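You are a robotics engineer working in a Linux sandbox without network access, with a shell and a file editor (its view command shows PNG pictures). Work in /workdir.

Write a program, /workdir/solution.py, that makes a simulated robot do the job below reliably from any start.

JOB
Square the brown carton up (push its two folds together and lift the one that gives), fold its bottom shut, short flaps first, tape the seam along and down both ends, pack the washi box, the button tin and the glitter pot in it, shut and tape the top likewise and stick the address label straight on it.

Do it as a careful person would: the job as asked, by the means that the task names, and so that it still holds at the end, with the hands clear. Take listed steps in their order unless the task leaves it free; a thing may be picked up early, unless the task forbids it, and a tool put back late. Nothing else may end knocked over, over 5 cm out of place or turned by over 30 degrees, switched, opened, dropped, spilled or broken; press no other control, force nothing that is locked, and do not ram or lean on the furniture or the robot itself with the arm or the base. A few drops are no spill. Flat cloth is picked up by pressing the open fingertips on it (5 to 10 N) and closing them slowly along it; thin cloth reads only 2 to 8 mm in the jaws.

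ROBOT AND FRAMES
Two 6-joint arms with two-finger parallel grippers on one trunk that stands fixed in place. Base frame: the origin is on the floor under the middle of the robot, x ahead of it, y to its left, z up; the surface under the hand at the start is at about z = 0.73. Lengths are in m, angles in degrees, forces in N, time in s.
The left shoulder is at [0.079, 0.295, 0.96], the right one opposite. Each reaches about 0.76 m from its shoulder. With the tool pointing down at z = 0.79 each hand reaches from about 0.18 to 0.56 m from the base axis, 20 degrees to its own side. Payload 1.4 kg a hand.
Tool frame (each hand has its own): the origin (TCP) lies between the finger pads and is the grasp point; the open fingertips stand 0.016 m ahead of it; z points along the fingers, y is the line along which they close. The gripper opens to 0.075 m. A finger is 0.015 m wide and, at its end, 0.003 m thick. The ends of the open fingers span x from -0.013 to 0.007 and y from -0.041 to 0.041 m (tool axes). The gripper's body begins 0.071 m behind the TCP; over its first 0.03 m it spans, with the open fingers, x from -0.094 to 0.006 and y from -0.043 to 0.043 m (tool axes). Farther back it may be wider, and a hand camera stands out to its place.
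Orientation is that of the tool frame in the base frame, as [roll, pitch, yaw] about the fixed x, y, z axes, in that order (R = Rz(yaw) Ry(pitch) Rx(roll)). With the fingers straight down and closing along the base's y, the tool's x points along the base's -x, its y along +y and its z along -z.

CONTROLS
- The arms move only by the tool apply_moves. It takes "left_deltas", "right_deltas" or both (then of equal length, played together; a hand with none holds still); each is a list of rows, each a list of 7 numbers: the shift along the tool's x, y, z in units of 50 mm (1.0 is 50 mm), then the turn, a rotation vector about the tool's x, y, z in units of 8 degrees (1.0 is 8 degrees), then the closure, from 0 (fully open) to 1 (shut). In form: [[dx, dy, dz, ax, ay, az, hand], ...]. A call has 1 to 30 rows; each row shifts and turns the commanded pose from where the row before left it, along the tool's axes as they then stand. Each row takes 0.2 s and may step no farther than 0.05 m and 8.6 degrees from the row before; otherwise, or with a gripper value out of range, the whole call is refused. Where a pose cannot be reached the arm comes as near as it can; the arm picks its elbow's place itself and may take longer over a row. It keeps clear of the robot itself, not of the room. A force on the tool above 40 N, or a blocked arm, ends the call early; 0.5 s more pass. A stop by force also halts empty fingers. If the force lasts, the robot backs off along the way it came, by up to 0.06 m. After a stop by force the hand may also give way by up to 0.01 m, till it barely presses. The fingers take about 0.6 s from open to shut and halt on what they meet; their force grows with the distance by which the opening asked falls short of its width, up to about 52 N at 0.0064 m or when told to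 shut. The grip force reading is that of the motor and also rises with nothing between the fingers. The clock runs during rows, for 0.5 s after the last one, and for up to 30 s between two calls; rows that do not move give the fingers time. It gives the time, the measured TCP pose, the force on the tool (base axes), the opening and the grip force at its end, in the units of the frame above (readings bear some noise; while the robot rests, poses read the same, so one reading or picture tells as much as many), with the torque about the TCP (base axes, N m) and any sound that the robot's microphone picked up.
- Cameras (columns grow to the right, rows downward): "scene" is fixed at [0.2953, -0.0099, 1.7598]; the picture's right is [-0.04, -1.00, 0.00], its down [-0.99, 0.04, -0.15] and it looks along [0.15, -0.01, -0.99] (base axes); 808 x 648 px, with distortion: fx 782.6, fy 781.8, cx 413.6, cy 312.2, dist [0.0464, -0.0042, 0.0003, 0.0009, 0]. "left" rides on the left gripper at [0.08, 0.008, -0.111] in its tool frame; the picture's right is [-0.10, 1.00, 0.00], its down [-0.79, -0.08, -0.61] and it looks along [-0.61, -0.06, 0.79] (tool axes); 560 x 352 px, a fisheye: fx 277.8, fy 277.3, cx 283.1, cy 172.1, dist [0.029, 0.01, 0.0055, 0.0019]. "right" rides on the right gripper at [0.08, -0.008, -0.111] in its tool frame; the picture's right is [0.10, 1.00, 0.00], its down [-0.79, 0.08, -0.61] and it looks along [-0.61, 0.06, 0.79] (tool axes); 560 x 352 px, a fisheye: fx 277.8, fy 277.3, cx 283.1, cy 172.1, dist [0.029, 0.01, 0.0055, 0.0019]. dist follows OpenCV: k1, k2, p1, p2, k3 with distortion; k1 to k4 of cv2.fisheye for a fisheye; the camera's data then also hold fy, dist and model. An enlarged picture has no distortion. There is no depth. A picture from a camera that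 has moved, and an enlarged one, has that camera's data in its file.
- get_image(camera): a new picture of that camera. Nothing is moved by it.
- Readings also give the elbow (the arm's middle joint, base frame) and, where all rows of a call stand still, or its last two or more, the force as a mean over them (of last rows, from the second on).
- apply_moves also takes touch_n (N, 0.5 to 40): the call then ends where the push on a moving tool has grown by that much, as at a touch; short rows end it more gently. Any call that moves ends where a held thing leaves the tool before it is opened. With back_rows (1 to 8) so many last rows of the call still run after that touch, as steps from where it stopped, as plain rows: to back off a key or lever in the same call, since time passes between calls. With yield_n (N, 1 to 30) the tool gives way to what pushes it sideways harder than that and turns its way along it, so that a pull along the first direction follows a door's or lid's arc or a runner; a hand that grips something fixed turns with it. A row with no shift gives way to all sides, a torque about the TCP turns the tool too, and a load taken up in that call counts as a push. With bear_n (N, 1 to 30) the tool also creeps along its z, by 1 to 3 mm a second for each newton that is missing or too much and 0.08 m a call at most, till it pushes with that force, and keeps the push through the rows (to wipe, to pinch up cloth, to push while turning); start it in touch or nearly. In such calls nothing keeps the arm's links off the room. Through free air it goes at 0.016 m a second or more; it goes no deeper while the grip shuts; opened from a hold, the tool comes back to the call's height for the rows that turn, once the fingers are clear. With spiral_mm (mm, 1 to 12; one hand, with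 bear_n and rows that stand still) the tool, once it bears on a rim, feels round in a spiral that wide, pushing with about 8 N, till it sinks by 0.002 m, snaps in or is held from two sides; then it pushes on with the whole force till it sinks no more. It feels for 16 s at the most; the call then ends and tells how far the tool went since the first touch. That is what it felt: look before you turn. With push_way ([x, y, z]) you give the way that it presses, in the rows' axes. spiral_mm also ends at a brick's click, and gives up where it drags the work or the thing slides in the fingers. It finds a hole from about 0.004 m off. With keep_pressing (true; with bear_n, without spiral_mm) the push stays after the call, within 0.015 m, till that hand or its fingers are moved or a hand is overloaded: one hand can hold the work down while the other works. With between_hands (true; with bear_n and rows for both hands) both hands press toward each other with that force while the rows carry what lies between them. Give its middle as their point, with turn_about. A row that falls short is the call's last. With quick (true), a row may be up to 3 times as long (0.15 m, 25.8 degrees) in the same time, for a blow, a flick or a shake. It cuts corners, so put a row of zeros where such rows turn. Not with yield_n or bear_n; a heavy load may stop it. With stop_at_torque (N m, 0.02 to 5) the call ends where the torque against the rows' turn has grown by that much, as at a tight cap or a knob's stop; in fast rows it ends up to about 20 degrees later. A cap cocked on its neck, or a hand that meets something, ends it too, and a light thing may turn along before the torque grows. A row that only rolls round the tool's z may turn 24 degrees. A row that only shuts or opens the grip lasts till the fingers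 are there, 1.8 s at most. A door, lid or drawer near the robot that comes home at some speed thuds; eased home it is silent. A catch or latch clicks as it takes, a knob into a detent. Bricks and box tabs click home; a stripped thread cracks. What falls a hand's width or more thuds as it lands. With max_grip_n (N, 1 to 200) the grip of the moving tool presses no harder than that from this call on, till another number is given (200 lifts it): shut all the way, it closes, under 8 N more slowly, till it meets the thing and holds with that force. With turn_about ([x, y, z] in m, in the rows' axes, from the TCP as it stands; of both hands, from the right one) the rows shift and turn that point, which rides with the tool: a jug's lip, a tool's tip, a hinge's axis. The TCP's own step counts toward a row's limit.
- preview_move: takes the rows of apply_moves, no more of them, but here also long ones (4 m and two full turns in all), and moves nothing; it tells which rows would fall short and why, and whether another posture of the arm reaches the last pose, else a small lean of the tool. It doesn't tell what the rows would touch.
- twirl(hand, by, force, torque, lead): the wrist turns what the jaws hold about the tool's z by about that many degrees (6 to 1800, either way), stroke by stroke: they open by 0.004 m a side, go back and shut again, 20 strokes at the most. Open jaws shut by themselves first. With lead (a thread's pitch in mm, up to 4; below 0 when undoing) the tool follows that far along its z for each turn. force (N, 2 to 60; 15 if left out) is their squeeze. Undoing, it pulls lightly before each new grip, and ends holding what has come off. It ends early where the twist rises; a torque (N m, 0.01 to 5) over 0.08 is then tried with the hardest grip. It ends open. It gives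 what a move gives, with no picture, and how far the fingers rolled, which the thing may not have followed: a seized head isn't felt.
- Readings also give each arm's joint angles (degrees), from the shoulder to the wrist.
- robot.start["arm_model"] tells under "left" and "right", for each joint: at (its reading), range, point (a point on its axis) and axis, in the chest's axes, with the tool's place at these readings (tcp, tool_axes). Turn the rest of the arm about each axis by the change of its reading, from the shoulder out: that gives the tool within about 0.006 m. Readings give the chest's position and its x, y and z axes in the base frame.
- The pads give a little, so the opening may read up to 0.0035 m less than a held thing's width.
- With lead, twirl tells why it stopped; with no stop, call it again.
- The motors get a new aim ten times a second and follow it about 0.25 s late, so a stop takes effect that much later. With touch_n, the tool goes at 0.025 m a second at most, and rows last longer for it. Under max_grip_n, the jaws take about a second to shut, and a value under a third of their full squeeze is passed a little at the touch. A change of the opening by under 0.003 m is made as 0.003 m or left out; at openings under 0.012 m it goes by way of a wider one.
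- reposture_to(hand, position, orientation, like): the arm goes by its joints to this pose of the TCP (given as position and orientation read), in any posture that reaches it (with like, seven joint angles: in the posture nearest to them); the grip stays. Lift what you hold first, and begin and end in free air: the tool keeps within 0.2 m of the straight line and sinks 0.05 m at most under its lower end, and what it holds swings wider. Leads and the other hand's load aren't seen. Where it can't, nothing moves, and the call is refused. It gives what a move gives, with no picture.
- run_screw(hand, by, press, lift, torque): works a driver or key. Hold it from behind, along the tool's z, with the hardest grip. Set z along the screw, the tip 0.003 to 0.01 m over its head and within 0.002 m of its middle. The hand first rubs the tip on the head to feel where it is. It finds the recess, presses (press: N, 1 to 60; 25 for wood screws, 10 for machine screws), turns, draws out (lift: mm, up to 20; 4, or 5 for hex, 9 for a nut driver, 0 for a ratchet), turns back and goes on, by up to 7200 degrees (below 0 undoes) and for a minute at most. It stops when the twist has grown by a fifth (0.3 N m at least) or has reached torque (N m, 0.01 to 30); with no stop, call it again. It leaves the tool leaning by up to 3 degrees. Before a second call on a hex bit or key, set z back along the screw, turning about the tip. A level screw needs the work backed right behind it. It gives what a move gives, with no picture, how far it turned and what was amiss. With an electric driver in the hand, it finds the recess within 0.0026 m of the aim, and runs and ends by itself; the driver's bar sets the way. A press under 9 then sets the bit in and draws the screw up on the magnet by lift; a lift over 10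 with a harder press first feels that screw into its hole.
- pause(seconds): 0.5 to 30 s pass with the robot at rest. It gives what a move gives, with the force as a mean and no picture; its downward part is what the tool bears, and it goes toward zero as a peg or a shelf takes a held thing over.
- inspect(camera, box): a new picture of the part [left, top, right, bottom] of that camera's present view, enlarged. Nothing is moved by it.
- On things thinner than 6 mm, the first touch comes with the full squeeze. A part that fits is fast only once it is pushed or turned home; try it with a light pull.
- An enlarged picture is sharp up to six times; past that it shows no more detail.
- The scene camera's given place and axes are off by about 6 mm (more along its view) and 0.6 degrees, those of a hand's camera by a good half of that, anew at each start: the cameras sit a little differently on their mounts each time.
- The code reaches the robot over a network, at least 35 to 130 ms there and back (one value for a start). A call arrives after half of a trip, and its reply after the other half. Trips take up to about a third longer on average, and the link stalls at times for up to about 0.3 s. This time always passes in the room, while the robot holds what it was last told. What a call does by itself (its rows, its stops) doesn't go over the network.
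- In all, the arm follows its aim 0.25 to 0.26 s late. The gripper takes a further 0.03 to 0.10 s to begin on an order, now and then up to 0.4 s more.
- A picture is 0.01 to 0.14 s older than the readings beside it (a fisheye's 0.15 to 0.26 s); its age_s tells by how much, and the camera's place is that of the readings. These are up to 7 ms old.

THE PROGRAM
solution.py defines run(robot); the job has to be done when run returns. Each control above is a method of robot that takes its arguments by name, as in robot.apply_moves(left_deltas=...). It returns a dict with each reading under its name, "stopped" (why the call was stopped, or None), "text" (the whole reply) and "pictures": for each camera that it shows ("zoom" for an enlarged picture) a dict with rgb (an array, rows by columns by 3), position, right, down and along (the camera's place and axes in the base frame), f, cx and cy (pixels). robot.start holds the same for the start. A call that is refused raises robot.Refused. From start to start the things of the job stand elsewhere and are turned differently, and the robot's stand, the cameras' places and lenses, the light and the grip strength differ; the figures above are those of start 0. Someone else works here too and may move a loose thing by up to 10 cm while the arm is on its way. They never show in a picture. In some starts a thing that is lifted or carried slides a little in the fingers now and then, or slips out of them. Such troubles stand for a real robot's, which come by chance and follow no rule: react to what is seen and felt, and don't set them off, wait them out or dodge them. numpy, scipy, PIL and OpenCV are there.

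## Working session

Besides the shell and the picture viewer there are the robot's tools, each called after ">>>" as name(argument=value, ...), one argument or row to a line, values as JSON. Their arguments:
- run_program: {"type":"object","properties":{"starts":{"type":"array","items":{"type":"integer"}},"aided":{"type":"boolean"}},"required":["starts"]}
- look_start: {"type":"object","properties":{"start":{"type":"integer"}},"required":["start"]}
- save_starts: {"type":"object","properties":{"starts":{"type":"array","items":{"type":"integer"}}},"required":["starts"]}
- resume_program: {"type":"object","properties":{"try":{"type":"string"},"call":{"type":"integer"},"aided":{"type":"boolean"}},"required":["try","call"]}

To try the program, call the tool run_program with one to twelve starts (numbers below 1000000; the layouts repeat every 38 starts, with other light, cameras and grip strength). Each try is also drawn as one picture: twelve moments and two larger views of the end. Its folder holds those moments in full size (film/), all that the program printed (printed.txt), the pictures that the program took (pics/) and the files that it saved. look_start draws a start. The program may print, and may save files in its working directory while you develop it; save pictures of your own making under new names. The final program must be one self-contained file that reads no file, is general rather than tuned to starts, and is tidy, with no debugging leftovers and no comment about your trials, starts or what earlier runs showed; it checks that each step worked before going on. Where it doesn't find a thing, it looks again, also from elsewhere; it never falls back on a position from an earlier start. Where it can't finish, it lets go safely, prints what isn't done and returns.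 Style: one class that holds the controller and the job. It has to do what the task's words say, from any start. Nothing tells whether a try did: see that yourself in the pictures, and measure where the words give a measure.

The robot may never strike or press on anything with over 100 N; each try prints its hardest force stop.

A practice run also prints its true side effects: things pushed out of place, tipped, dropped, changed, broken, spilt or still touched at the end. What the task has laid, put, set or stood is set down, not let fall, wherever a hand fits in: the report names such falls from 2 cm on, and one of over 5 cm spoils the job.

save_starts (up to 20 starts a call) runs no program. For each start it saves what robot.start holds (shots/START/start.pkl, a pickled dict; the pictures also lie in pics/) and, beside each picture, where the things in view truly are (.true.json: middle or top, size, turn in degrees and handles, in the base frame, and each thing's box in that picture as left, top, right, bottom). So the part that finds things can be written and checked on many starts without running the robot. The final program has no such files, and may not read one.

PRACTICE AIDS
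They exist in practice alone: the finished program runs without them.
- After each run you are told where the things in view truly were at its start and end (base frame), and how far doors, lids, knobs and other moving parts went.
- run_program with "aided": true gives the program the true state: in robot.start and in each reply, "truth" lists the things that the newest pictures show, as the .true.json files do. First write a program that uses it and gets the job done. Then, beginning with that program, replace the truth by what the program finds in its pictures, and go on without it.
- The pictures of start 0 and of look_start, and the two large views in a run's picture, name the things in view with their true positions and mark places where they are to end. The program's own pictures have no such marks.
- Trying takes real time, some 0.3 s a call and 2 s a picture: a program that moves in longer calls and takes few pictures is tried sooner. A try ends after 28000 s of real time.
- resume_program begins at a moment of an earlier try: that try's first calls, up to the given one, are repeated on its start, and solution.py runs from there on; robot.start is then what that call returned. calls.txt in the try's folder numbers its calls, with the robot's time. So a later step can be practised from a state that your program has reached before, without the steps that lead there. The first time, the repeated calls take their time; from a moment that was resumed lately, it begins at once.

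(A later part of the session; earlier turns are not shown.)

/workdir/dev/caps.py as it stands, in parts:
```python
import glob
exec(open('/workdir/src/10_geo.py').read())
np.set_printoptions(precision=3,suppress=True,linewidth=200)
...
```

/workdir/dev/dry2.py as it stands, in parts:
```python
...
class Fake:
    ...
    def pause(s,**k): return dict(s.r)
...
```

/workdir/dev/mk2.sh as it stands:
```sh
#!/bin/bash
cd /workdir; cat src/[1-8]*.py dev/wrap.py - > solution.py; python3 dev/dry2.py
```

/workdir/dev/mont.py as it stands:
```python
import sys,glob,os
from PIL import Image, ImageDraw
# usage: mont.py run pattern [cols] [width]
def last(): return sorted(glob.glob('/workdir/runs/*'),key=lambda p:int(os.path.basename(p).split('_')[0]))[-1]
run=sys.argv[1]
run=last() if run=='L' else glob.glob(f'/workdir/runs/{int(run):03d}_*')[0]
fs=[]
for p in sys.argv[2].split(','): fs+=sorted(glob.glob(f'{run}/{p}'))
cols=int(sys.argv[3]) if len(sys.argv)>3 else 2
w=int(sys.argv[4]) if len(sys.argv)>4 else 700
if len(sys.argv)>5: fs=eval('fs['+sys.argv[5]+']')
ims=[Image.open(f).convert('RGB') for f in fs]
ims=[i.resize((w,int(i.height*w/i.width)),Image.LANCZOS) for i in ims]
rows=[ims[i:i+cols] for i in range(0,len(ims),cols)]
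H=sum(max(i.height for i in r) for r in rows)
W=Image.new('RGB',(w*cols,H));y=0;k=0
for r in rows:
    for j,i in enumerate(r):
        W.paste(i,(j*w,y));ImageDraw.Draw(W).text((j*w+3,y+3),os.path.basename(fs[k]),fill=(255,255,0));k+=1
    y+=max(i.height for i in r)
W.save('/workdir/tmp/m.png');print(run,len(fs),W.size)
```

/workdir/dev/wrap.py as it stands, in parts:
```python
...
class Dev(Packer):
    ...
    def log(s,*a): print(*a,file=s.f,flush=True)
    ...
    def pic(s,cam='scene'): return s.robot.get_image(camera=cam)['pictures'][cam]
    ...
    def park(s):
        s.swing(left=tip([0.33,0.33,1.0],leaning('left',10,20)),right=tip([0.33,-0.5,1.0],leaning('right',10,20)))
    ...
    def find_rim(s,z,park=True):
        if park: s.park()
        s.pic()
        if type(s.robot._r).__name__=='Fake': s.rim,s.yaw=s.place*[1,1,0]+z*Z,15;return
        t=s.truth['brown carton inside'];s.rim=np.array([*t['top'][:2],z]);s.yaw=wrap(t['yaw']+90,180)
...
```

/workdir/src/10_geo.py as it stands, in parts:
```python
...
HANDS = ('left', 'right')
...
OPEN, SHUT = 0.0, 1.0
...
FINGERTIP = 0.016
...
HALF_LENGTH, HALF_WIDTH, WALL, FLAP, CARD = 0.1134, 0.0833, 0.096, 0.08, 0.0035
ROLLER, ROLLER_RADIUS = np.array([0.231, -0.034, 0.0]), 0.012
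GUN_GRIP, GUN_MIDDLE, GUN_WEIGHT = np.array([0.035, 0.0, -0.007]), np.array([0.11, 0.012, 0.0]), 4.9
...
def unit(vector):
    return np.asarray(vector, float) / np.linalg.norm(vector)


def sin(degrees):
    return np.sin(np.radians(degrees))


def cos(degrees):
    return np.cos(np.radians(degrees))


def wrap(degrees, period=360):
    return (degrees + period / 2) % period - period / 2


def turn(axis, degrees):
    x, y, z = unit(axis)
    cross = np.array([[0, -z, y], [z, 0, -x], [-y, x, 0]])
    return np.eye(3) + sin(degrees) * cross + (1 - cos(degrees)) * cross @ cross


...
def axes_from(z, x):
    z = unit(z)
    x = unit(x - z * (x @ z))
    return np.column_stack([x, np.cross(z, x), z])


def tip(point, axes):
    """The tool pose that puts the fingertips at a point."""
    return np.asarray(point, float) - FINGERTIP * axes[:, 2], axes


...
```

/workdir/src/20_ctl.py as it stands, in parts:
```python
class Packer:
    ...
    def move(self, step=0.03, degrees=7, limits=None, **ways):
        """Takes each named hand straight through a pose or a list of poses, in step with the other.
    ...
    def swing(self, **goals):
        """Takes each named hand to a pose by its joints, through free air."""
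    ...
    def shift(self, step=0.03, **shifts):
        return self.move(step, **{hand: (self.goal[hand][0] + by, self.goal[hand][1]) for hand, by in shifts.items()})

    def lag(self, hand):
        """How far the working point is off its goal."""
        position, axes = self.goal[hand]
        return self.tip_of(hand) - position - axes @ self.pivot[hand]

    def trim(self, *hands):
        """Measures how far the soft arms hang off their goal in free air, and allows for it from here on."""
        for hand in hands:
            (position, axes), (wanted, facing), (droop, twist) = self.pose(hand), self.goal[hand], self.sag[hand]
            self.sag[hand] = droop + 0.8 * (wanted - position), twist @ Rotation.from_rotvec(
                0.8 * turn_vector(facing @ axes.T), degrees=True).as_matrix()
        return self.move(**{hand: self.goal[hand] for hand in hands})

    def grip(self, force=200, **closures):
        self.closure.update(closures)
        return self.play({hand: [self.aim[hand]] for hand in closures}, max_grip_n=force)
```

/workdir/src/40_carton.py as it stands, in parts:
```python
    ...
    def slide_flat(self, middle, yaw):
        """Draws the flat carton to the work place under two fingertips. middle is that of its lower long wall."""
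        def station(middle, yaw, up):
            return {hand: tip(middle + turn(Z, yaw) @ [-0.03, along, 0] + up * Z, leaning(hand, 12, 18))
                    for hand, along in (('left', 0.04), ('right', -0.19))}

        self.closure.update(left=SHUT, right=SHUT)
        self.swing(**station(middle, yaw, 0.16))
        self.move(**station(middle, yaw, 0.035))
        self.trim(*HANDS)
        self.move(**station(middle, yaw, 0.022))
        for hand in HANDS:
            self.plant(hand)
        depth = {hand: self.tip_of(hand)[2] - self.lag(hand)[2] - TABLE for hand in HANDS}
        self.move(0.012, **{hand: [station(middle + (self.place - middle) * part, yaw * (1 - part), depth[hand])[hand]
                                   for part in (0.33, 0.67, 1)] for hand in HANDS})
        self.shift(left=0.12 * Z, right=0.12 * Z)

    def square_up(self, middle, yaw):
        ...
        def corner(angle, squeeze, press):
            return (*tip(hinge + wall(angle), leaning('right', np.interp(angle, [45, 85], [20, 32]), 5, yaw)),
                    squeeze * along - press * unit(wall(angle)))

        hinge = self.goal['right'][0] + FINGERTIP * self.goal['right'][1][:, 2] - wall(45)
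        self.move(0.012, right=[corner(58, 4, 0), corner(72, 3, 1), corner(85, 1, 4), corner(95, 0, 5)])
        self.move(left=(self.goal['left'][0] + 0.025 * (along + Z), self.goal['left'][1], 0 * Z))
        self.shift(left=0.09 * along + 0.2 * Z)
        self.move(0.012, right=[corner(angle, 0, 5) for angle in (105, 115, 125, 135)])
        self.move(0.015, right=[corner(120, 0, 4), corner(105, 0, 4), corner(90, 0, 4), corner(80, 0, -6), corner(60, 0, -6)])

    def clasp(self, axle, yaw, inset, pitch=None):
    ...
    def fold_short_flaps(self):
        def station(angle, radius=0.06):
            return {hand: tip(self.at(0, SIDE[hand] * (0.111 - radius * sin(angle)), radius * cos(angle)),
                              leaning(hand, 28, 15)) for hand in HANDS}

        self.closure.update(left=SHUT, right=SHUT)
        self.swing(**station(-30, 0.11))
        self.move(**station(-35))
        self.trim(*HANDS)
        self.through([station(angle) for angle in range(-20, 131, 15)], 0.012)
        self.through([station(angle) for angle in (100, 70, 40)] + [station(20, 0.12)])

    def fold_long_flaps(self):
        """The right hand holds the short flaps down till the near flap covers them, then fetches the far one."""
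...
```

View /workdir/tmp/m.png

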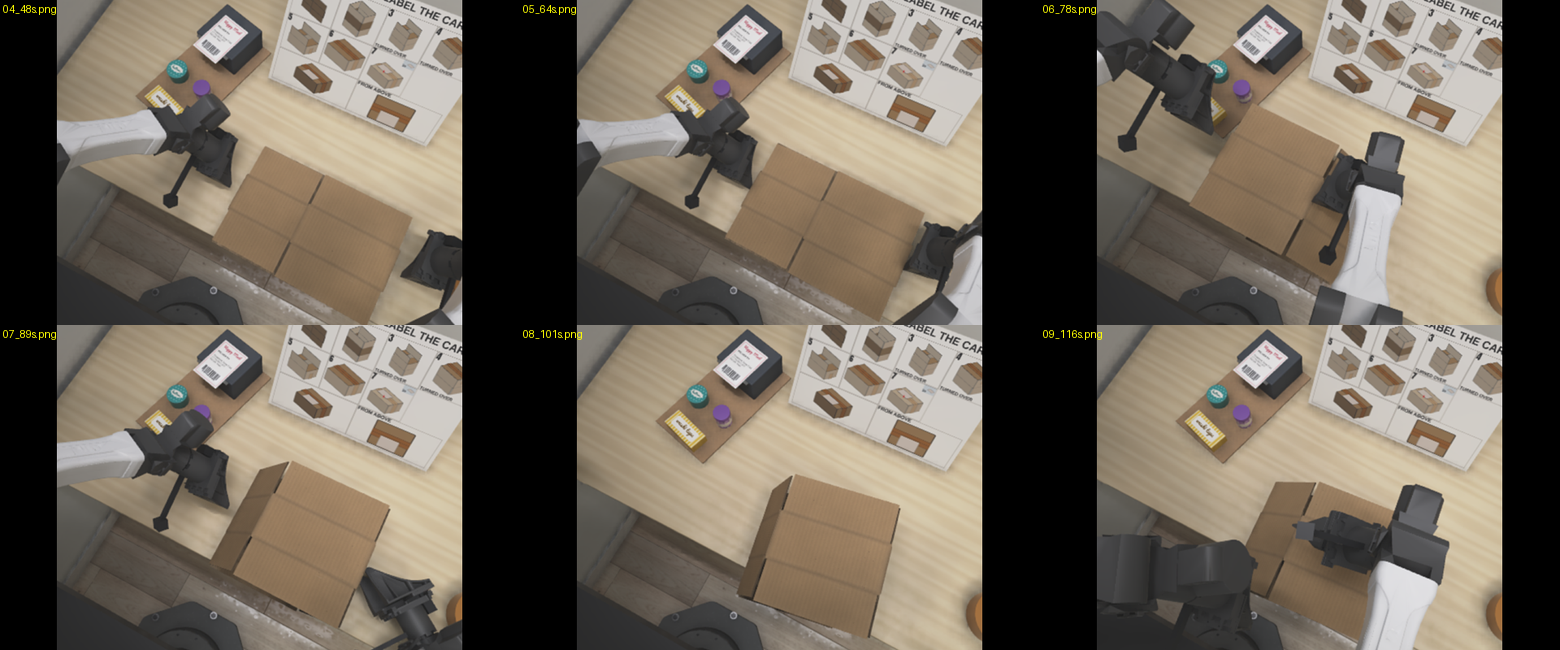

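```bash
cd /workdir; dev/lg 40 190 020; python3 dev/mont.py 20 'pics/*scene.png' 3 480
```

```text
runs/020_start22
 1 86.2 r [318 -135 934] e [-8 -2 -7] [0 2 1] F [2 3 1] o 0.075 q [53, -5, 130, 31, 120, -43] 
 2 87.2 r [337 -142 898] e [-9 -9 -3] [-1 1 0] F [-1 1 1] o 0.075 q [50, 0, 135, 18, 120, -46] 
 3 88.8 r [386 -141 899] e [-10 -7 -2] [0 1 0] F [-3 -2 0] o 0.075 q [43, 7, 129, 15, 116, -54] 
 wall 91 B(l,r,f,b) [0, -1, 1, 0] T [0, 0, 0, 0] ([0.474, -0.098, 0.732], -98.0, 0)
 4 90.5 r [403 -136 937] e [-5 -2 -3] [0 0 0] F [-1 1 -4] o 0.037 q [42, 5, 121, 22, 116, -55] 
 wall 92 B(l,r,f,b) [0, -1, 1, -2] T [0, 0, 2, 0] ([0.481, -0.093, 0.751], -97.0, 10)
 5 92.7 r [408 -135 944] e [1 0 4] [1 -2 0] F [2 1 2] o 0.0164 q [41, 5, 121, 21, 116, -55] 
 wall 96 B(l,r,f,b) [0, -1, 1, -15] T [0, 0, 5, 0] ([0.486, -0.098, 0.747], -95.0, 10)
 7 94.2 r [385 -130 998] e [9 4 7] [1 -4 0] F [2 0 0] o 0.0089 q [42, 2, 106, 45, 112, -52] 
 wall 96 B(l,r,f,b) [0, -1, 1, -16] T [0, 0, 5, 0] ([0.398, -0.089, 0.785], -93.0, 28)
 8 96.3 r [286 -168 1021] e [11 2 3] [1 -4 0] F [3 1 1] o 0.0035 q [43, -6, 103, 73, 99, -48] 
 wall 90 B(l,r,f,b) [0, -1, 1, -39] T [0, 0, 6, 0] ([0.253, -0.108, 0.796], -90.0, 34)
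 10 98.0 r [340 -171 1028] e [2 -1 1] [1 -2 0] F [-2 -1 -1] o 0.0032 q [35, 4, 91, 75, 96, -55] 
 wall 90 B(l,r,f,b) [0, -1, 1, -29] T [0, 0, 6, 0] ([0.266, -0.107, 0.819], -90.0, 47)
 11 99.6 r [400 -172 1021] e [1 -2 0] [0 -1 0] F [-4 -2 -2] o 0.0031 q [29, 16, 79, 76, 95, -61] 
 wall 89 B(l,r,f,b) [0, -1, 1, -16] T [0, 0, 6, 0] ([0.29, -0.108, 0.839], -90.0, 62)
 12 100.9 r [449 -170 999] e [-3 0 0] [0 -1 0] F [-3 -2 0] o 0.0031 q [27, 22, 76, 68, 97, -64] 
 wall 90 B(l,r,f,b) [0, -1, 1, 1] T [0, 0, 10, 0] ([0.317, -0.108, 0.852], -90.0, 76)
 13 102.5 r [501 -171 968] e [-2 -1 5] [0 -1 -1] F [-3 0 8] o 0.0031 q [24, 32, 68, 65, 97, -66] 
 wall 90 B(l,r,f,b) [0, -1, 1, 16] T [0, 0, 1, 3] ([0.354, -0.108, 0.859], -90.0, 90)
 15 104.4 r [502 -171 970] e [-2 -1 7] [0 -2 -1] F [0 0 -1] o 0.0371 q [24, 32, 68, 64, 97, -66] 
 16 105.5 r [490 -170 1006] e [0 -1 -5] [0 0 0] F [-1 1 -2] o 0.0371 q [24, 32, 60, 75, 96, -67] 
 wall 90 B(l,r,f,b) [0, -1, 1, 2] T [0, 0, 1, 1] ([0.346, -0.107, 0.859], -91.0, 90)
/workdir/runs/020_start22 5 (1440, 768)
```

View /workdir/tmp/m.png

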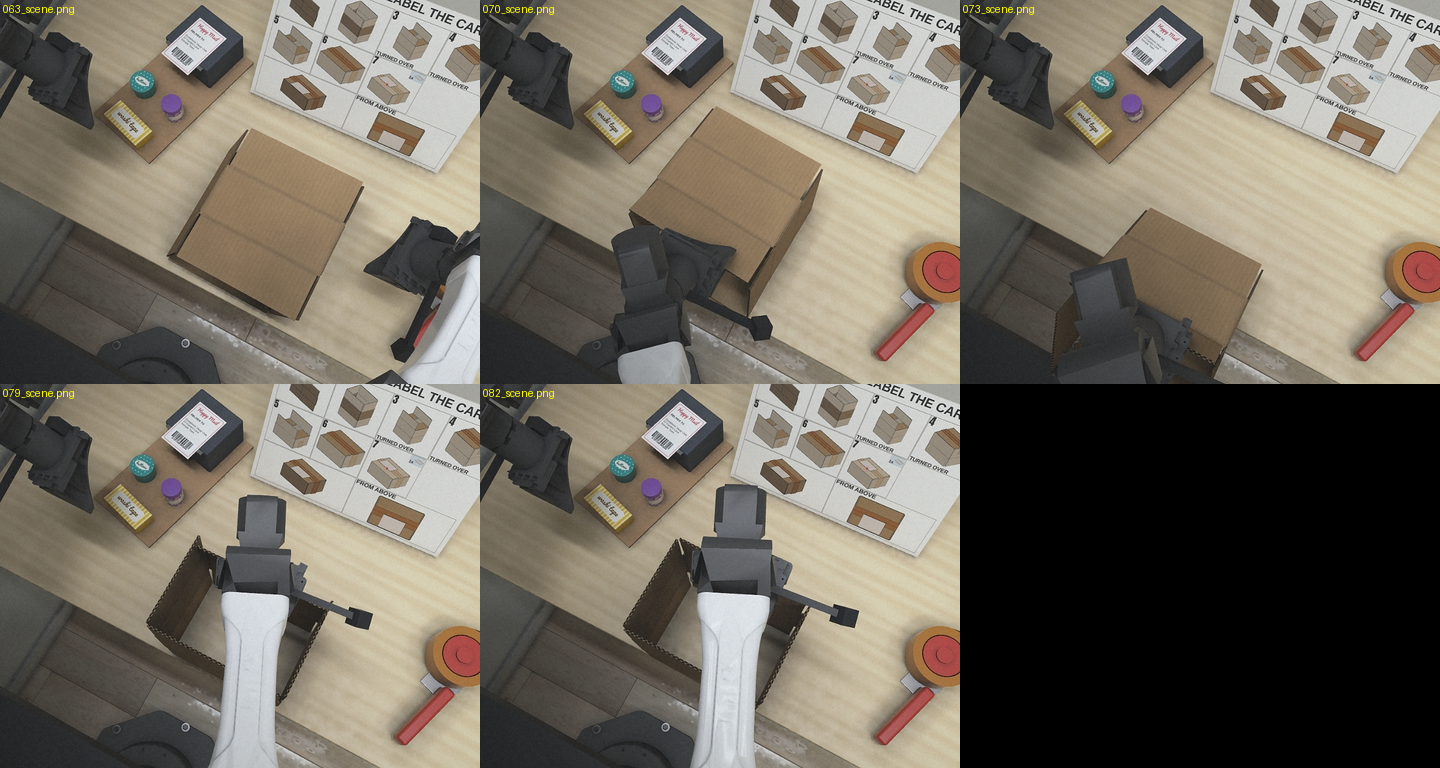

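```bash
cd /workdir; python3 - <<'E'
s=open('src/40_carton.py').read()
s=s.replace('''        self.move(0.015, right=[corner(120, 0, 4), corner(105, 0, 4), corner(90, 0, 4), corner(80, 0, -6), corner(60, 0, -6)])
''','''        self.move(0.015, right=[corner(angle, 0, 4) for angle in (120, 105, 92)])
        position, axes, _ = corner(88, 0, 0)
        self.move(right=(position + 0.05 * Z, axes, 0 * Z))

    def stand_up(self, crease, yaw):
        """Takes the lying tube by its upper flap, hinged at crease, and rears it onto its far end."""
        def held(crease, pitch, yaw):
            axes = axes_from(turn(Z, yaw) @ turn(Y, pitch) @ X, -turn(Z, yaw) @ Y)
            return crease - 0.06 * axes[:, 2], axes

        def reared(angle):
            return self.place + turn(Z, HEADING) @ (turn(Y, angle) @ [-FLAP - WALL, 0, 0.162] - HALF_WIDTH * X)

        ahead, axes = turn(Z, yaw) @ X, held(crease, 50, yaw)[1]
        mouth = crease - 0.05 * ahead + 0.012 * Z
        self.closure['right'] = OPEN
        self.swing(right=(mouth - 0.06 * ahead + 0.1 * Z, axes))
        self.move(right=(mouth - 0.05 * ahead, axes))
        self.trim('right')
        self.move(0.012, right=(mouth, axes))
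        self.closure['right'] = 0.5
        self.move(0.008, right=held(crease + 0.005 * Z, 50, yaw))
        self.grip(18, right=SHUT)
        self.move(0.015, right=[held(crease + 0.05 * Z - 0.04 * ahead, 60, yaw)] + [
            held(reared(angle), pitch, HEADING) for angle, pitch in ((30, 78), (45, 80), (60, 80), (75, 78), (90, 78))])
        held_on = self.now['right_opening'] > 0.0015
        self.grip(right=0.5)
        self.shift(right=-0.055 * self.goal['right'][1][:, 2])
        return held_on
''')
s=s.replace('''for part in (0.33, 0.67, 1)] for hand in HANDS})
''','''for part in (0.33, 0.67, 1)] for hand in HANDS})
        self.shift(0.012, **{hand: -self.lag(hand) * [1, 1, 0] for hand in HANDS})
''')
open('src/40_carton.py','w').write(s)
s=open('src/10_geo.py').read()
s=s.replace("ROLLER, ROLLER_RADIUS =","HEADING = 15\nROLLER, ROLLER_RADIUS =")
open('src/10_geo.py','w').write(s)
s=open('dev/wrap.py').read()
s+='''    def crease(s):
        s.park();s.pic()
        if type(s.robot._r).__name__=='Fake': return s.place+[-0.048,-0.05,0.155],0
        t=s.truth['brown carton back wall'];yaw=s.truth['brown carton']['yaw']+90
        return np.array(t['centre'])-0.048*turn(Z,yaw)@X,yaw
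'''
open('dev/wrap.py','w').write(s)
E
dev/mk2.sh <<'E' 2>&1 | tail -20
def run(robot):
    b=Dev(robot,50,58)
    p,R=b.goal['right'];hinge=p+FINGERTIP*R[:,2]-0.16*(sin(135)*Z-cos(135)*Y)
    w=lambda a:0.16*(sin(a)*Z-cos(a)*Y)
    b.move(0.015,right=[(*tip(hinge+w(a),R),-4*unit(w(a))) for a in(120,105,92)])
    b.move(right=(*tip(hinge+w(88)+0.05*Z,R),0*Z))
    b.log(b.stand_up(*b.crease()))
    b.find_rim(0.907)
    b.fold_short_flaps();b.fold_long_flaps();b.park();b.pic()
E
```

```text
dry ok 29 calls 63 s
```

>>> resume_program(
  try="050_start22",
  call=58,
  aided=true,
)

```text
start 22: the program ran to its end; ended at 142 s after 32 calls; force stops 2, the hardest at 60 N; side effects: none; picture: runs/051_start22/film.png
truly, at the start (base frame, m): brown carton middle [0.484, -0.094, 0.732], turned -91.0 degrees; washi box middle [0.57, 0.227, 0.75], turned -108.0 degrees; brown carton inside top [0.442, -0.094, 0.813], turned -91.0 degrees; button tin middle [0.664, 0.248, 0.752], turned -95.0 degrees; glitter pot middle [0.641, 0.162, 0.761], turned -105.0 degrees; address label middle [0.765, 0.175, 0.811], turned -105.0 degrees; brown carton left bottom flap middle [0.4, -0.063, 0.738], turned to 0.0 degrees (shut 90.0, open 0.0); brown carton front bottom flap middle [0.395, -0.093, 0.732], turned to 0.0 degrees (shut 90.0, open 0.0); brown carton back bottom flap middle [0.393, -0.253, 0.741], turned to 0.0 degrees (shut 90.0, open 0.0); brown carton left wall middle [0.485, -0.064, 0.738], turned to 2.0 degrees (shut 90.0, open 0.0); brown carton back wall middle [0.482, -0.254, 0.741], turned to 178.0 degrees (shut 90.0, open 0.0); brown carton left top flap middle [0.57, -0.065, 0.738], turned to 0.0 degrees (shut 90.0, open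 0.0); brown carton front top flap middle [0.573, -0.095, 0.732], turned to 0.0 degrees (shut 90.0, open 0.0); brown carton back top flap middle [0.571, -0.255, 0.741], turned to 0.0 degrees (shut 90.0, open 0.0)
truly, at the end (base frame, m): brown carton middle [0.31, -0.134, 0.859], turned -60.0 degrees; washi box middle [0.57, 0.227, 0.75], turned -108.0 degrees; brown carton inside top [0.381, -0.093, 0.901], turned -60.0 degrees; button tin middle [0.664, 0.248, 0.752], turned -95.0 degrees; glitter pot middle [0.641, 0.162, 0.761], turned -105.0 degrees; address label middle [0.765, 0.175, 0.811], turned -105.0 degrees; red tape gun middle [0.469, -0.6, 0.759], turned 22.0 degrees; brown carton right bottom flap middle [0.439, -0.196, 0.944], turned to -1.5 degrees (shut 90.0, open 0.0); brown carton left bottom flap middle [0.327, 0.0, 0.944], turned to -1.4 degrees (shut 90.0, open 0.0); brown carton right wall middle [0.439, -0.195, 0.859], turned to 86.0 degrees (shut 90.0, open 0.0); brown carton left wall middle [0.328, -0.001, 0.859], turned to 86.0 degrees (shut 90.0, open 0.0); brown carton front bottom flap middle [0.313, -0.131, 0.948], turned to 6.2 degrees (shut 90.0, open 0.0); brown carton right top flap middle [0.439, -0.196, 0.774], turned to -1.1 degrees (shut 90.0, open 0.0); brown carton left top flap middle [0.328, -0.001, 0.774], turned to 1.3 degrees (shut 90.0, open 0.0); brown carton back bottom flap middle [0.428, -0.079, 0.93], turned to 55.3 degrees (shut 90.0, open 0.0); brown carton front top flap middle [0.31, -0.133, 0.77], turned to 1.2 degrees (shut 90.0, open 0.0)
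truly, parts that move: brown carton left bottom flap turns from 90 (shut) to 0 (open) degrees: 0 at the start, -1.8 to 2.5 on the way, -1.4 at the end; brown carton front bottom flap turns from 90 (shut) to 0 (open) degrees: 0 at the start, -1.3 to 6.2 on the way, 6.2 at the end; brown carton back bottom flap turns from 90 (shut) to 0 (open) degrees: 0 at the start, -6.3 to 104 on the way, 55.3 at the end; brown carton left wall turns from 90 (shut) to 0 (open) degrees: 2 at the start, 2 to 135 on the way, 86 at the end; brown carton back wall turns from 90 (shut) to 0 (open) degrees: 178 at the start, 45 to 178 on the way, 94 at the end; brown carton left top flap turns from 90 (shut) to 0 (open) degrees: 0 at the start, -1.4 to 1.4 on the way, 1.3 at the end; brown carton front top flap turns from 90 (shut) to 0 (open) degrees: 0 at the start, -1.4 to 1.3 on the way, 1.2 at the end; brown carton back top flap turns from 90 (shut) to 0 (open) degrees: 0 at the start, 0 to 15.2 on the way, 3.7 at the end
```

```bash
cd /workdir; dev/lg 200 | grep -v "plant\|catch_\|park"
```

```text
runs/051_start22
 59 80 run:mo r [470 -228 892] e [5 -3 -2] [-2 0 0] F [-6 1 1] o 0 m 27 
 wall 96 B [0,?,1,0] T [0,?,0,0] [0.424,-0.136,0.813] -90.0 0
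 60 81 run:mo r [474 -240 941] e [9 -4 -3] [-2 -1 -1] F [1 1 -2] o 0 m 14 
 wall 75 B [0,?,1,0] T [0,?,0,0] [0.424,-0.136,0.813] -90.0 0
 wall 72 B [0,?,1,0] T [0,?,0,0] [0.424,-0.136,0.813] -90.0 0
 62 get_image scene
 63 86 stand_up:sw r [314 -185 983] e [-4 -1 -4] [1 2 0] F [2 3 2] o 75 m 44 
 wall 72 B [0,0,1,0] T [0,0,0,0] [0.424,-0.136,0.813] -90.0 0
 64 88 stand_up:mo r [323 -188 884] e [-6 -4 -3] [-1 1 -1] F [0 1 2] o 75 m 29 
 65 88 stand_up:tr r [329 -183 887] e [1 1 -1] [0 0 0] F [-1 -1 0] o 75 m 29 
 66 90 stand_up:mo r [380 -183 888] e [2 1 1] [1 -1 0] F [-4 -2 0] o 75 m 35 
 67 92 stand_up:mo r [395 -180 927] e [5 4 0] [1 -1 0] F [0 1 -4] o 38 m 43 
 wall 72 B [0,0,1,-1] T [0,0,0,0] [0.442,-0.135,0.838] -89.0 9
 68 94 stand_up:gr r [395 -181 930] e [5 3 3] [1 -1 0] F [-3 -2 0] o 12 m 43 
 wall 71 B [0,0,1,-6] T [0,0,0,0] [0.448,-0.133,0.839] -90.0 11
 69 101 stand_up:mo r [519 -128 963] e [12 4 13] [1 -4 -1] F [-4 0 10] o 4 m 17 
 wall 74 B [0,-4,1,24] T [0,-2,-1,12] [0.448,-0.103,0.908] -75.0 102
 70 102 stand_up:gr r [513 -129 954] e [6 3 5] [1 -1 0] F [-2 1 2] o 38 m 17 
 wall 74 B [0,-1,1,6] T [-1,-2,-1,2] [0.413,-0.113,0.907] -75.0 95
 71 103 stand_up:sh r [504 -131 1006] e [8 4 3] [1 -2 0] F [-6 -3 -4] o 38 m 4 
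 wall 74 B [0,-1,1,6] T [-1,-1,-1,2] [0.42,-0.114,0.901] -72.0 90
True
 73 get_image scene
 74 109 fold_shor:sw l [367 45 1000] e [-2 1 -2] [1 0 0] F [-4 2 -2] o 0 m 36 
 74 109 fold_shor:sw r [468 -272 1002] e [-3 0 -1] [-1 0 0] F [-6 1 -3] o 0 m 13 
 75 110 fold_shor:mo l [370 25 955] e [-5 1 -1] [1 1 -1] F [0 0 3] o 0 m 47 
 75 110 fold_shor:mo r [456 -252 953] e [-8 1 -4] [0 2 0] F [5 -2 1] o 0 m 27 
 76 111 fold_shor:tr l [375 22 956] e [0 -2 0] [0 0 0] F [3 -2 1] o 0 m 48 
 76 111 fold_shor:tr r [468 -253 956] e [3 -1 0] [0 -1 0] F [-3 1 -1] o 0 m 28 
 77 116 through:mo l [399 -52 868] e [-1 0 0] [0 0 1] F [2 -1 1] o 0 m 63 
 77 116 through:mo r [446 -172 875] e [6 4 6] [1 -1 -1] F [0 0 2] o 0 m 55 
 wall 36 B [1,-2,-1,4] T [0,-1,-1,1] [0.353,-0.054,0.901] -23.0 90
 78 118 through:mo l [406 -50 1023] e [8 -3 3] [-1 -2 1] F [-5 3 -3] o 0 m 30 
 78 118 through:mo r [453 -182 1022] e [11 -1 2] [0 -2 -1] F [-5 -1 -3] o 0 m 21 
 wall 60 B [1,-1,-1,6] T [0,-1,-1,1] [0.352,-0.078,0.901] -16.0 90
 79 121 fold_long:sw l [268 -100 1036] e [-3 -1 -1] [0 0 -1] F [3 -4 2] o 0 m 31 
 79 121 fold_long:sw r [432 -57 1023] e [0 -2 -4] [-1 -1 1] F [2 0 2] o 0 m 10 
 80 122 fold_long:tr l [269 -98 1035] e [-2 1 -2] [0 0 0] F [1 -1 0] o 0 m 31 
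 80 122 fold_long:tr r [433 -55 1027] e [0 0 0] [0 0 0] F [-2 0 -1] o 0 m 9 
 81 124 fold_long:mo l [277 -96 1007] e [-4 1 25] [0 0 1] F [-1 2 -2] o 0 m 44 stopped in row 7 (right hand): the force on the tool passed its limit at 60 N (the readings are from after the stop); the
 81 124 fold_long:mo r [435 -43 998] e [3 12 111] [8 -1 -1] F [-4 0 0] o 0 m 34 stopped in row 7 (right hand): the force on the tool passed its limit at 60 N (the readings are from after the stop); th
 wall 64 B [0,-2,5,6] T [-1,-1,-1,1] [0.369,-0.083,0.901] -22.0 90
 82 128 fold_long:mo l [352 -78 952] e [0 -5 13] [-2 -1 0] F [-7 4 11] o 0 m 49 stops so far:1, the hardest at 60 N
 wall 64 B [-2,-1,5,7] T [-1,-1,1,3] [0.386,-0.08,0.902] -26.0 91
 83 129 fold_long:mo r [459 -85 1034] e [5 5 7] [1 1 -2] F [-6 0 -1] o 0 m 5 stops so far:1, the hardest at 60 N
 84 132 fold_long:sw r [487 -66 1034] e [-3 -1 -3] [-1 3 -1] F [5 2 2] o 0 m 42 stops so far:1, the hardest at 60 N
 wall 64 B [-2,-1,5,8] T [-1,-1,1,3] [0.386,-0.08,0.902] -26.0 91
 85 133 fold_long:mo r [525 -56 972] e [1 -2 5] [0 1 -2] F [-5 -1 3] o 0 m 41 stops so far:1, the hardest at 60 N
 wall 64 B [-2,-2,5,9] T [-1,-1,1,4] [0.388,-0.078,0.902] -26.0 91
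 86 135 fold_long:mo r [483 -74 969] e [35 5 22] [2 -8 -3] F [6 -3 13] o 0 m 44 stops so far:1, the hardest at 60 N
 wall 70 B [-2,-4,5,18] T [-1,-1,1,11] [0.383,-0.085,0.902] -42.0 92
 87 138 fold_long:mo l [360 -100 944] e [-14 -34 62] [-13 4 0] F [-5 3 13] o 0 m 56 stopped in row 8 (left hand): the force on the tool passed its limit at 40 N (the readings are from after the stop);
 87 138 fold_long:mo r [436 -82 898] e [3 1 16] [1 0 -1] F [-3 -1 1] o 0 m 51 stopped in row 8 (left hand): the force on the tool passed its limit at 40 N (the readings are from after the stop); the c
 wall 92 B [2,-2,5,104] T [1,-1,1,15] [0.406,-0.116,0.904] -56.0 96
 88 139 fold_long:mo l [363 -74 981] e [6 -2 -11] [0 0 1] F [1 1 -2] o 0 m 37 stops so far:2, the hardest at 60 N
 88 139 fold_long:mo r [465 -72 1006] e [4 2 -1] [0 -2 1] F [0 0 -2] o 0 m 36 stops so far:2, the hardest at 60 N
 wall 86 B [1,-2,6,56] T [1,-1,1,4] [0.377,-0.112,0.901] -59.0 90
 wall 86 B [-1,-2,6,55] T [1,-1,1,4] [0.381,-0.093,0.901] -60.0 90
 90 get_image scene
```

```bash
cd /workdir; dev/lg 80 150 017 | grep -v "^ *[0-9]* [0-9.]* *[lr] " ; for r in 018 019 020 021; do head -3 runs/${r}_start22/calls.txt; tail -1 runs/${r}_start22/calls.txt; sed -n '/^def run/,$p' runs/${r}_start22/solution.py; dev/lg 80 150 $r | grep wall; done
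```

```text
runs/017_start22
 wall 115 B(l,r,f,b) [0, 0, 1, 0] T [0, 0, 0, 0] ([0.487, -0.07, 0.732], -91.0, 0)
 wall 102 B(l,r,f,b) [0, 0, 1, 0] T [0, 0, 0, 0] ([0.487, -0.07, 0.732], -91.0, 0)
 wall 92 B(l,r,f,b) [0, 0, 1, 0] T [0, 0, 0, 0] ([0.487, -0.07, 0.732], -91.0, 0)
 wall 80 B(l,r,f,b) [0, 0, 1, 0] T [0, 0, 0, 0] ([0.487, -0.07, 0.732], -91.0, 0)
 wall 115 B(l,r,f,b) [0, 0, 1, 0] T [0, 0, 0, 0] ([0.487, -0.07, 0.732], -91.0, 0)
 wall 103 B(l,r,f,b) [0, 0, 1, 0] T [0, 0, 0, 0] ([0.487, -0.07, 0.732], -91.0, 0)
 wall 92 B(l,r,f,b) [0, 0, 1, 0] T [0, 0, 0, 0] ([0.487, -0.07, 0.732], -91.0, 0)
 wall 81 B(l,r,f,b) [0, 0, 1, 0] T [0, 0, 0, 0] ([0.487, -0.07, 0.732], -91.0, 0)
 wall 135 B(l,r,f,b) [0, 0, 1, 0] T [0, 0, 0, 0] ([0.487, -0.07, 0.732], -91.0, 0)
 wall 128 B(l,r,f,b) [0, 0, 1, 0] T [0, 0, 0, 0] ([0.49, -0.088, 0.732], -90.0, 0)
 wall 118 B(l,r,f,b) [0, 0, 1, 0] T [0, 0, 0, 0] ([0.49, -0.088, 0.732], -90.0, 0)
 wall 108 B(l,r,f,b) [0, 0, 1, 0] T [0, 0, 0, 0] ([0.49, -0.088, 0.732], -90.0, 0)
 wall 99 B(l,r,f,b) [0, 0, 1, 0] T [0, 0, 0, 0] ([0.49, -0.088, 0.732], -90.0, 0)
 wall 88 B(l,r,f,b) [0, 0, 1, 0] T [0, 0, 0, 0] ([0.49, -0.088, 0.732], -90.0, 0)
 wall 135 B(l,r,f,b) [0, 0, 1, 0] T [0, 0, 0, 0] ([0.493, -0.028, 0.732], -92.0, 0)
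 wall 135 B(l,r,f,b) [0, 0, 1, 0] T [0, 0, 0, 0] ([0.493, -0.042, 0.732], -92.0, 0)
 wall 135 B(l,r,f,b) [0, 0, 1, 0] T [0, 0, 0, 0] ([0.493, -0.077, 0.732], -92.0, 0)
 wall 129 B(l,r,f,b) [0, 0, 1, 0] T [0, 0, 0, 0] ([0.493, -0.091, 0.732], -91.0, 0)
 wall 119 B(l,r,f,b) [0, 0, 1, 0] T [0, 0, 0, 0] ([0.493, -0.091, 0.732], -91.0, 0)
 wall 109 B(l,r,f,b) [0, 0, 1, 0] T [0, 0, 0, 0] ([0.493, -0.091, 0.732], -91.0, 0)
 wall 100 B(l,r,f,b) [0, 0, 1, 0] T [0, 0, 0, 0] ([0.493, -0.091, 0.732], -91.0, 0)
 wall 90 B(l,r,f,b) [0, 0, 1, 0] T [0, 0, 0, 0] ([0.493, -0.091, 0.732], -91.0, 0)
 wall 73 B(l,r,f,b) [0, 0, 1, 0] T [0, 0, 0, 0] ([0.493, -0.091, 0.732], -91.0, 0)
1 3.9 s apply_moves
2 5.9 s apply_moves
3 6.7 s apply_moves
61 102.0 s get_image
def run(robot):
    b=begin(robot)
    c=np.array([0.493,-0.114,0.82])
    shift(b,'right',[0,-0.08,0.02])
    b.go(**both(c+0.12*Z,0,60,35,0.08))
    b.go(**both(c,0,30,35,0.05));b.angles()
    b.go(**both(c,0,30,35,-0.02),step=0.01);b.angles()
    c=np.array([0.45,-0.16,0.9])
    b.go(**both(c,-20,15,35,-0.02),step=0.01,ang=3);b.angles();b.pic();b.log(carton_frame(b))
    for phi in(45,75,105):
        b.go(**both(c,-20,phi,35,-0.02),step=0.01,ang=4);b.angles();b.log(carton_frame(b))
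    b.pic()
    b.go(**both(c-0.045*Z,-20,105,35,-0.02),step=0.01);b.angles()
    b.go(**both(c-0.045*Z,-20,105,35,0.04),step=0.01);b.angles()
    b.pic()
 wall 73 B(l,r,f,b) [0, 0, 1, 0] T [0, 0, ?, 0] ([0.493, -0.091, 0.732], -91.0, 0)
 wall 84 B(l,r,f,b) [0, 0, 1, 0] T [0, 0, 0, 0] ([0.495, -0.083, 0.732], -91.0, 0)
 wall 84 B(l,r,f,b) [0, 0, 1, 0] T [0, 0, 0, 0] ([0.493, -0.082, 0.732], -91.0, 0)
{'left wall': ([0.495, 0.02, 0.813], [-1.0, 0.02, 0.0]), 'right wall': ([0.491, -0.203, 0.813], [-1.0, 0.02, 0.0]), 'back wall': ([0.493, -0.1, 0.894]
 wall 84 B(l,r,f,b) [0, 0, 1, 0] T [0, 0, 0, 0] ([0.493, -0.082, 0.732], -91.0, 0)
{'left wall': ([0.495, 0.02, 0.813], [-1.0, 0.02, 0.0]), 'right wall': ([0.491, -0.203, 0.813], [-1.0, 0.02, 0.0]), 'back wall': ([0.493, -0.1, 0.894]
 wall 84 B(l,r,f,b) [0, 0, 1, 0] T [0, 0, 0, 0] ([0.493, -0.082, 0.732], -91.0, 0)
{'left wall': ([0.495, 0.02, 0.813], [-1.0, 0.02, 0.0]), 'right wall': ([0.491, -0.203, 0.813], [-1.0, 0.02, 0.0]), 'back wall': ([0.493, -0.1, 0.894]
 wall 84 B(l,r,f,b) [0, 0, 1, 0] T [0, 0, 0, 0] ([0.493, -0.082, 0.732], -91.0, 0)
{'left wall': ([0.495, 0.02, 0.813], [-1.0, 0.02, 0.0]), 'right wall': ([0.491, -0.203, 0.813], [-1.0, 0.02, 0.0]), 'back wall': ([0.493, -0.1, 0.894]
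 wall 84 B(l,r,f,b) [0, 0, 1, 0] T [0, 0, 0, 0] ([0.493, -0.082, 0.732], -91.0, 0)
 wall 84 B(l,r,f,b) [0, 0, 1, 0] T [0, 0, 0, 0] ([0.493, -0.082, 0.732], -91.0, 0)
1 3.9 s apply_moves
2 5.9 s apply_moves
3 6.7 s apply_moves
55 96.0 s apply_moves
def run(robot):
    b=begin(robot)
    c=np.array([0.493,-0.114,0.82])
    b.swing(**both(c+0.1*Z,0,40,35,0.08))
    b.swing(**both(c,0,30,35,0.05));b.angles()
    b.go(**both(c,0,30,35,-0.02),step=0.01);b.angles()
    c=np.array([0.44,-0.16,0.9])
    b.go(**both(c,-20,20,35,-0.02),step=0.01,ang=3);b.angles();b.pic();b.log(carton_frame(b))
    for phi in(45,75,105):
        b.path(**{h:[side_pose(h,c,-20,phi-k,35,-0.02) for k in(20,10,0)] for h in('left','right')},step=0.01,ang=4);b.angles();b.log(carton_frame(b))
    b.pic()
    b.go(**both(c-0.045*Z,-20,105,35,-0.02),step=0.01);b.angles()
    b.go(**both(c-0.045*Z,-20,105,35,0.02),step=0.01);b.angles()
    b.pic()
 wall 73 B(l,r,f,b) [0, 0, 1, 0] T [0, 0, 0, 0] ([0.493, -0.091, 0.732], -91.0, 0)
 wall 52 B(l,r,f,b) [0, 0, 1, 0] T [0, 0, 0, 0] ([0.491, -0.091, 0.76], -96.0, 15)
 wall 62 B(l,r,f,b) [0, 0, 1, 0] T [0, 0, 0, 0] ([0.448, -0.138, 0.768], -113.0, 19)
{'left wall': ([0.485, -0.05, 0.813], [-0.92, 0.39, 0.0]), 'right wall': ([0.403, -0.245, 0.885], [-0.92, 0.39, 0.0]), 'back wall': ([0.44, -0.158, 0.
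 wall 74 B(l,r,f,b) [0, 0, 1, 0] T [0, 0, 0, 0] ([0.444, -0.138, 0.753], -115.0, 11)
{'left wall': ([0.488, -0.043, 0.813], [-0.91, 0.42, 0.0]), 'right wall': ([0.395, -0.243, 0.856], [-0.91, 0.42, 0.0]), 'back wall': ([0.439, -0.148, 
 wall 83 B(l,r,f,b) [0, 0, 1, 0] T [0, 0, 0, 0] ([0.445, -0.138, 0.732], -114.0, 0)
{'left wall': ([0.487, -0.045, 0.814], [-0.91, 0.41, -0.01]), 'right wall': ([0.395, -0.249, 0.813], [-0.91, 0.41, -0.01]), 'back wall': ([0.436, -0.1
1 3.9 s apply_moves
2 5.9 s apply_moves
3 6.7 s apply_moves
65 105.6 s get_image
def run(robot):
    b=begin(robot)
    stand_up(b,np.array([0.446,-0.135,0.889]),-1,[0.44,-0.17])
 wall 91 B(l,r,f,b) [0, -1, 1, 0] T [0, 0, 0, 0] ([0.474, -0.098, 0.732], -98.0, 0)
 wall 92 B(l,r,f,b) [0, -1, 1, -2] T [0, 0, 2, 0] ([0.481, -0.093, 0.751], -97.0, 10)
 wall 96 B(l,r,f,b) [0, -1, 1, -15] T [0, 0, 5, 0] ([0.486, -0.098, 0.747], -95.0, 10)
 wall 96 B(l,r,f,b) [0, -1, 1, -16] T [0, 0, 5, 0] ([0.398, -0.089, 0.785], -93.0, 28)
 wall 90 B(l,r,f,b) [0, -1, 1, -39] T [0, 0, 6, 0] ([0.253, -0.108, 0.796], -90.0, 34)
 wall 90 B(l,r,f,b) [0, -1, 1, -29] T [0, 0, 6, 0] ([0.266, -0.107, 0.819], -90.0, 47)
 wall 89 B(l,r,f,b) [0, -1, 1, -16] T [0, 0, 6, 0] ([0.29, -0.108, 0.839], -90.0, 62)
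 wall 90 B(l,r,f,b) [0, -1, 1, 1] T [0, 0, 10, 0] ([0.317, -0.108, 0.852], -90.0, 76)
 wall 90 B(l,r,f,b) [0, -1, 1, 16] T [0, 0, 1, 3] ([0.354, -0.108, 0.859], -90.0, 90)
 wall 90 B(l,r,f,b) [0, -1, 1, 2] T [0, 0, 1, 1] ([0.346, -0.107, 0.859], -91.0, 90)
1 3.9 s apply_moves
2 5.9 s apply_moves
3 6.7 s apply_moves
77 137.3 s get_image
def run(robot):
    b=begin(robot);b.watch=['brown carton back wall']
    shift(b,'right',0.02*Z)
    R=rot(X,20)@rot(Y,-15)@DOWN
    hinge=np.array([0.415,-0.219,0.907])
    def at(a,r=0.055): k=np.radians(a);return tip(hinge+r*(np.sin(k)*Y+np.cos(k)*Z),R)
    b.go(right=tip(hinge+[0,-0.04,0.1],R))
    b.go(right=at(-35))
    for top in(45,85,115,140):
        b.path(right=[at(a) for a in range(-20,top+1,15)]+[at(top)],step=0.012);b.angles()
        b.path(right=[at(a) for a in range(top,-21,-15)],step=0.02);b.angles()
    b.pic()
 wall 86 B(l,r,f,b) [0, 1, 1, 2] T [0, 0, 1, 1] ([0.511, -0.08, 0.859], None, None)
 wall 86 B(l,r,f,b) [0, 1, 1, 2] T [0, 0, 1, 1] ([0.511, -0.08, 0.859], None, None)
 wall 85 B(l,r,f,b) [0, 2, 1, 2] T [0, 0, 1, 1] ([0.513, -0.066, 0.859], None, None)
 wall 85 B(l,r,f,b) [0, 2, 1, 2] T [0, 0, 1, 1] ([0.513, -0.065, 0.859], None, None)
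 wall 85 B(l,r,f,b) [0, 2, 1, 2] T [0, 0, 1, 1] ([0.513, -0.065, 0.859], None, None)
 wall 85 B(l,r,f,b) [0, 2, 1, 2] T [0, 0, 1, 1] ([0.514, -0.063, 0.859], None, None)
 wall 85 B(l,r,f,b) [0, 2, 1, 2] T [0, 0, 1, 1] ([0.514, -0.063, 0.859], None, None)
 wall 85 B(l,r,f,b) [0, 2, 1, 2] T [0, 0, 1, 1] ([0.514, -0.063, 0.859], None, None)
```

```bash
cd /workdir; dev/mk2.sh <<'E' 2>&1 | tail -20
def run(robot):
    b=Dev(robot,50,58)
    p,R=b.goal['right'];hinge=p+FINGERTIP*R[:,2]-0.16*(sin(135)*Z-cos(135)*Y)
    w=lambda a:0.16*(sin(a)*Z-cos(a)*Y)
    b.robot.pause(seconds=20)
    b.move(0.015,right=[(*tip(hinge+w(a),R),-4*unit(w(a))) for a in(120,105,92)])
    b.move(right=(*tip(hinge+w(88)+0.05*Z,R),0*Z))
    for i in range(3): b.robot.pause(seconds=2);b.shift(right=0.001*Z)
E
```

```text
dry ok 5 calls 6 s
```

>>> resume_program(
  try="050_start22",
  call=58,
  aided=true,
)

```text
start 22: the program ran to its end; ended at 111 s after 9 calls; force stops 0; side effects: none; picture: runs/052_start22/film.png
truly, at the start (base frame, m): brown carton middle [0.484, -0.094, 0.732], turned -91.0 degrees; washi box middle [0.57, 0.227, 0.75], turned -108.0 degrees; brown carton inside top [0.442, -0.094, 0.813], turned -91.0 degrees; button tin middle [0.664, 0.248, 0.752], turned -95.0 degrees; glitter pot middle [0.641, 0.162, 0.761], turned -105.0 degrees; address label middle [0.765, 0.175, 0.811], turned -105.0 degrees; brown carton left bottom flap middle [0.4, -0.063, 0.738], turned to 0.0 degrees (shut 90.0, open 0.0); brown carton front bottom flap middle [0.395, -0.093, 0.732], turned to 0.0 degrees (shut 90.0, open 0.0); brown carton back bottom flap middle [0.393, -0.253, 0.741], turned to 0.0 degrees (shut 90.0, open 0.0); brown carton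 left wall middle [0.485, -0.064, 0.738], turned to 2.0 degrees (shut 90.0, open 0.0); brown carton back wall middle [0.482, -0.254, 0.741], turned to 178.0 degrees (shut 90.0, open 0.0); brown carton left top flap middle [0.57, -0.065, 0.738], turned to 0.0 degrees (shut 90.0, open 0.0); brown carton front top flap middle [0.573, -0.095, 0.732], turned to 0.0 degrees (shut 90.0, open 0.0); brown carton back top flap middle [0.571, -0.255, 0.741], turned to 0.0 degrees (shut 90.0, open 0.0)
truly, at the end (base frame, m): brown carton middle [0.466, -0.138, 0.732], turned -89.0 degrees; washi box middle [0.57, 0.227, 0.75], turned -108.0 degrees; button tin middle [0.664, 0.248, 0.752], turned -95.0 degrees; glitter pot middle [0.641, 0.162, 0.761], turned -105.0 degrees; address label middle [0.765, 0.175, 0.811], turned -105.0 degrees; brown carton back wall middle [0.466, -0.13, 0.895], turned to 87.0 degrees (shut 90.0, open 0.0); brown carton right wall middle [0.468, -0.246, 0.814], turned to 93.0 degrees (shut 90.0, open 0.0); brown carton back top flap middle [0.555, -0.129, 0.895], turned to 0.0 degrees (shut 90.0, open 0.0); brown carton back bottom flap middle [0.377, -0.131, 0.895], turned to 0.0 degrees (shut 90.0, open 0.0); brown carton right top flap middle [0.553, -0.245, 0.813], turned to 0.0 degrees (shut 90.0, open 0.0); brown carton right bottom flap middle [0.383, -0.247, 0.813], turned to 0.0 degrees (shut 90.0, open 0.0); brown carton left wall middle [0.465, -0.022, 0.813], turned to 93.0 degrees (shut 90.0, open 0.0); brown carton left top flap middle [0.549, -0.021, 0.813], turned to 0.0 degrees (shut 90.0, open 0.0); brown carton left bottom flap middle [0.38, -0.023, 0.813], turned to 0.0 degrees (shut 90.0, open 0.0); brown carton front bottom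 flap middle [0.377, -0.14, 0.732], turned to 0.8 degrees (shut 90.0, open 0.0); brown carton front top flap middle [0.555, -0.137, 0.732], turned to 0.0 degrees (shut 90.0, open 0.0)
truly, parts that move: brown carton left bottom flap turns from 90 (shut) to 0 (open) degrees: 0 at the start, 0 to 0 on the way, 0 at the end; brown carton front bottom flap turns from 90 (shut) to 0 (open) degrees: 0 at the start, 0 to 0.8 on the way, 0.8 at the end; brown carton back bottom flap turns from 90 (shut) to 0 (open) degrees: 0 at the start, 0 to 0 on the way, 0 at the end; brown carton left wall turns from 90 (shut) to 0 (open) degrees: 2 at the start, 2 to 135 on the way, 93 at the end; brown carton back wall turns from 90 (shut) to 0 (open) degrees: 178 at the start, 45 to 178 on the way, 87 at the end; brown carton left top flap turns from 90 (shut) to 0 (open) degrees: 0 at the start, 0 to 0 on the way, 0 at the end; brown carton front top flap turns from 90 (shut) to 0 (open) degrees: 0 at the start, 0 to 0 on the way, 0 at the end; brown carton back top flap turns from 90 (shut) to 0 (open) degrees: 0 at the start, 0 to 0 on the way, 0 at the end
```

```bash
cd /workdir; dev/lg 200 | grep -v "plant\|catch_\|park"
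```

```text
runs/052_start22
 59 pause 20
 60 100 run:mo r [469 -226 891] e [4 -1 -3] [-1 0 -1] F [-3 1 0] o 0 m 27 
 wall 98 B [0,0,1,0] T [0,0,0,0] [0.421,-0.125,0.813] -89.0 0
 61 102 run:mo r [475 -240 943] e [10 -4 -1] [-1 -1 0] F [-3 1 -1] o 0 m 14 
 wall 94 B [0,0,1,0] T [0,0,0,0] [0.421,-0.125,0.813] -89.0 0
 62 pause 2
 63 105 run:sh r [470 -239 945] e [5 -3 0] [-1 0 0] F [-3 1 -2] o 0 m 14 
 wall 93 B [0,0,1,0] T [0,0,0,0] [0.421,-0.125,0.813] -89.0 0
 64 pause 2
 65 108 run:sh r [470 -239 945] e [5 -3 -1] [-1 0 0] F [4 -1 1] o 0 m 14 
 66 pause 2
 67 112 run:sh r [470 -239 945] e [5 -3 -2] [-1 0 0] F [4 0 1] o 0 m 14 
```

```bash
cd /workdir
python3 - <<'E'
s=open('src/40_carton.py').read()
s=s.replace('''        self.move(0.015, right=[corner(angle, 0, 4) for angle in (120, 105, 92)])
''','''        self.wait(15)
        self.move(0.015, right=[corner(angle, 0, 4) for angle in (120, 105, 92)])
''')
s=s.replace('''for angle in range(-20, 131, 15)], 0.012)
''','''for angle in range(-20, 131, 15)], 0.012)
        self.wait(20)
''')
open('src/40_carton.py','w').write(s)
s=open('src/20_ctl.py').read()
s+='''
    def wait(self, seconds):
        self.now = self.robot.pause(seconds=seconds)
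'''
open('src/20_ctl.py','w').write(s)
E
dev/mk2.sh <<'E' 2>&1 | tail -20
def run(robot):
    b=Dev(robot,52,61)
    b.log(b.stand_up(*b.crease()))
    b.find_rim(0.907)
    b.fold_short_flaps();b.park();b.pic()
E
```

```text
dry ok 17 calls 38 s
```

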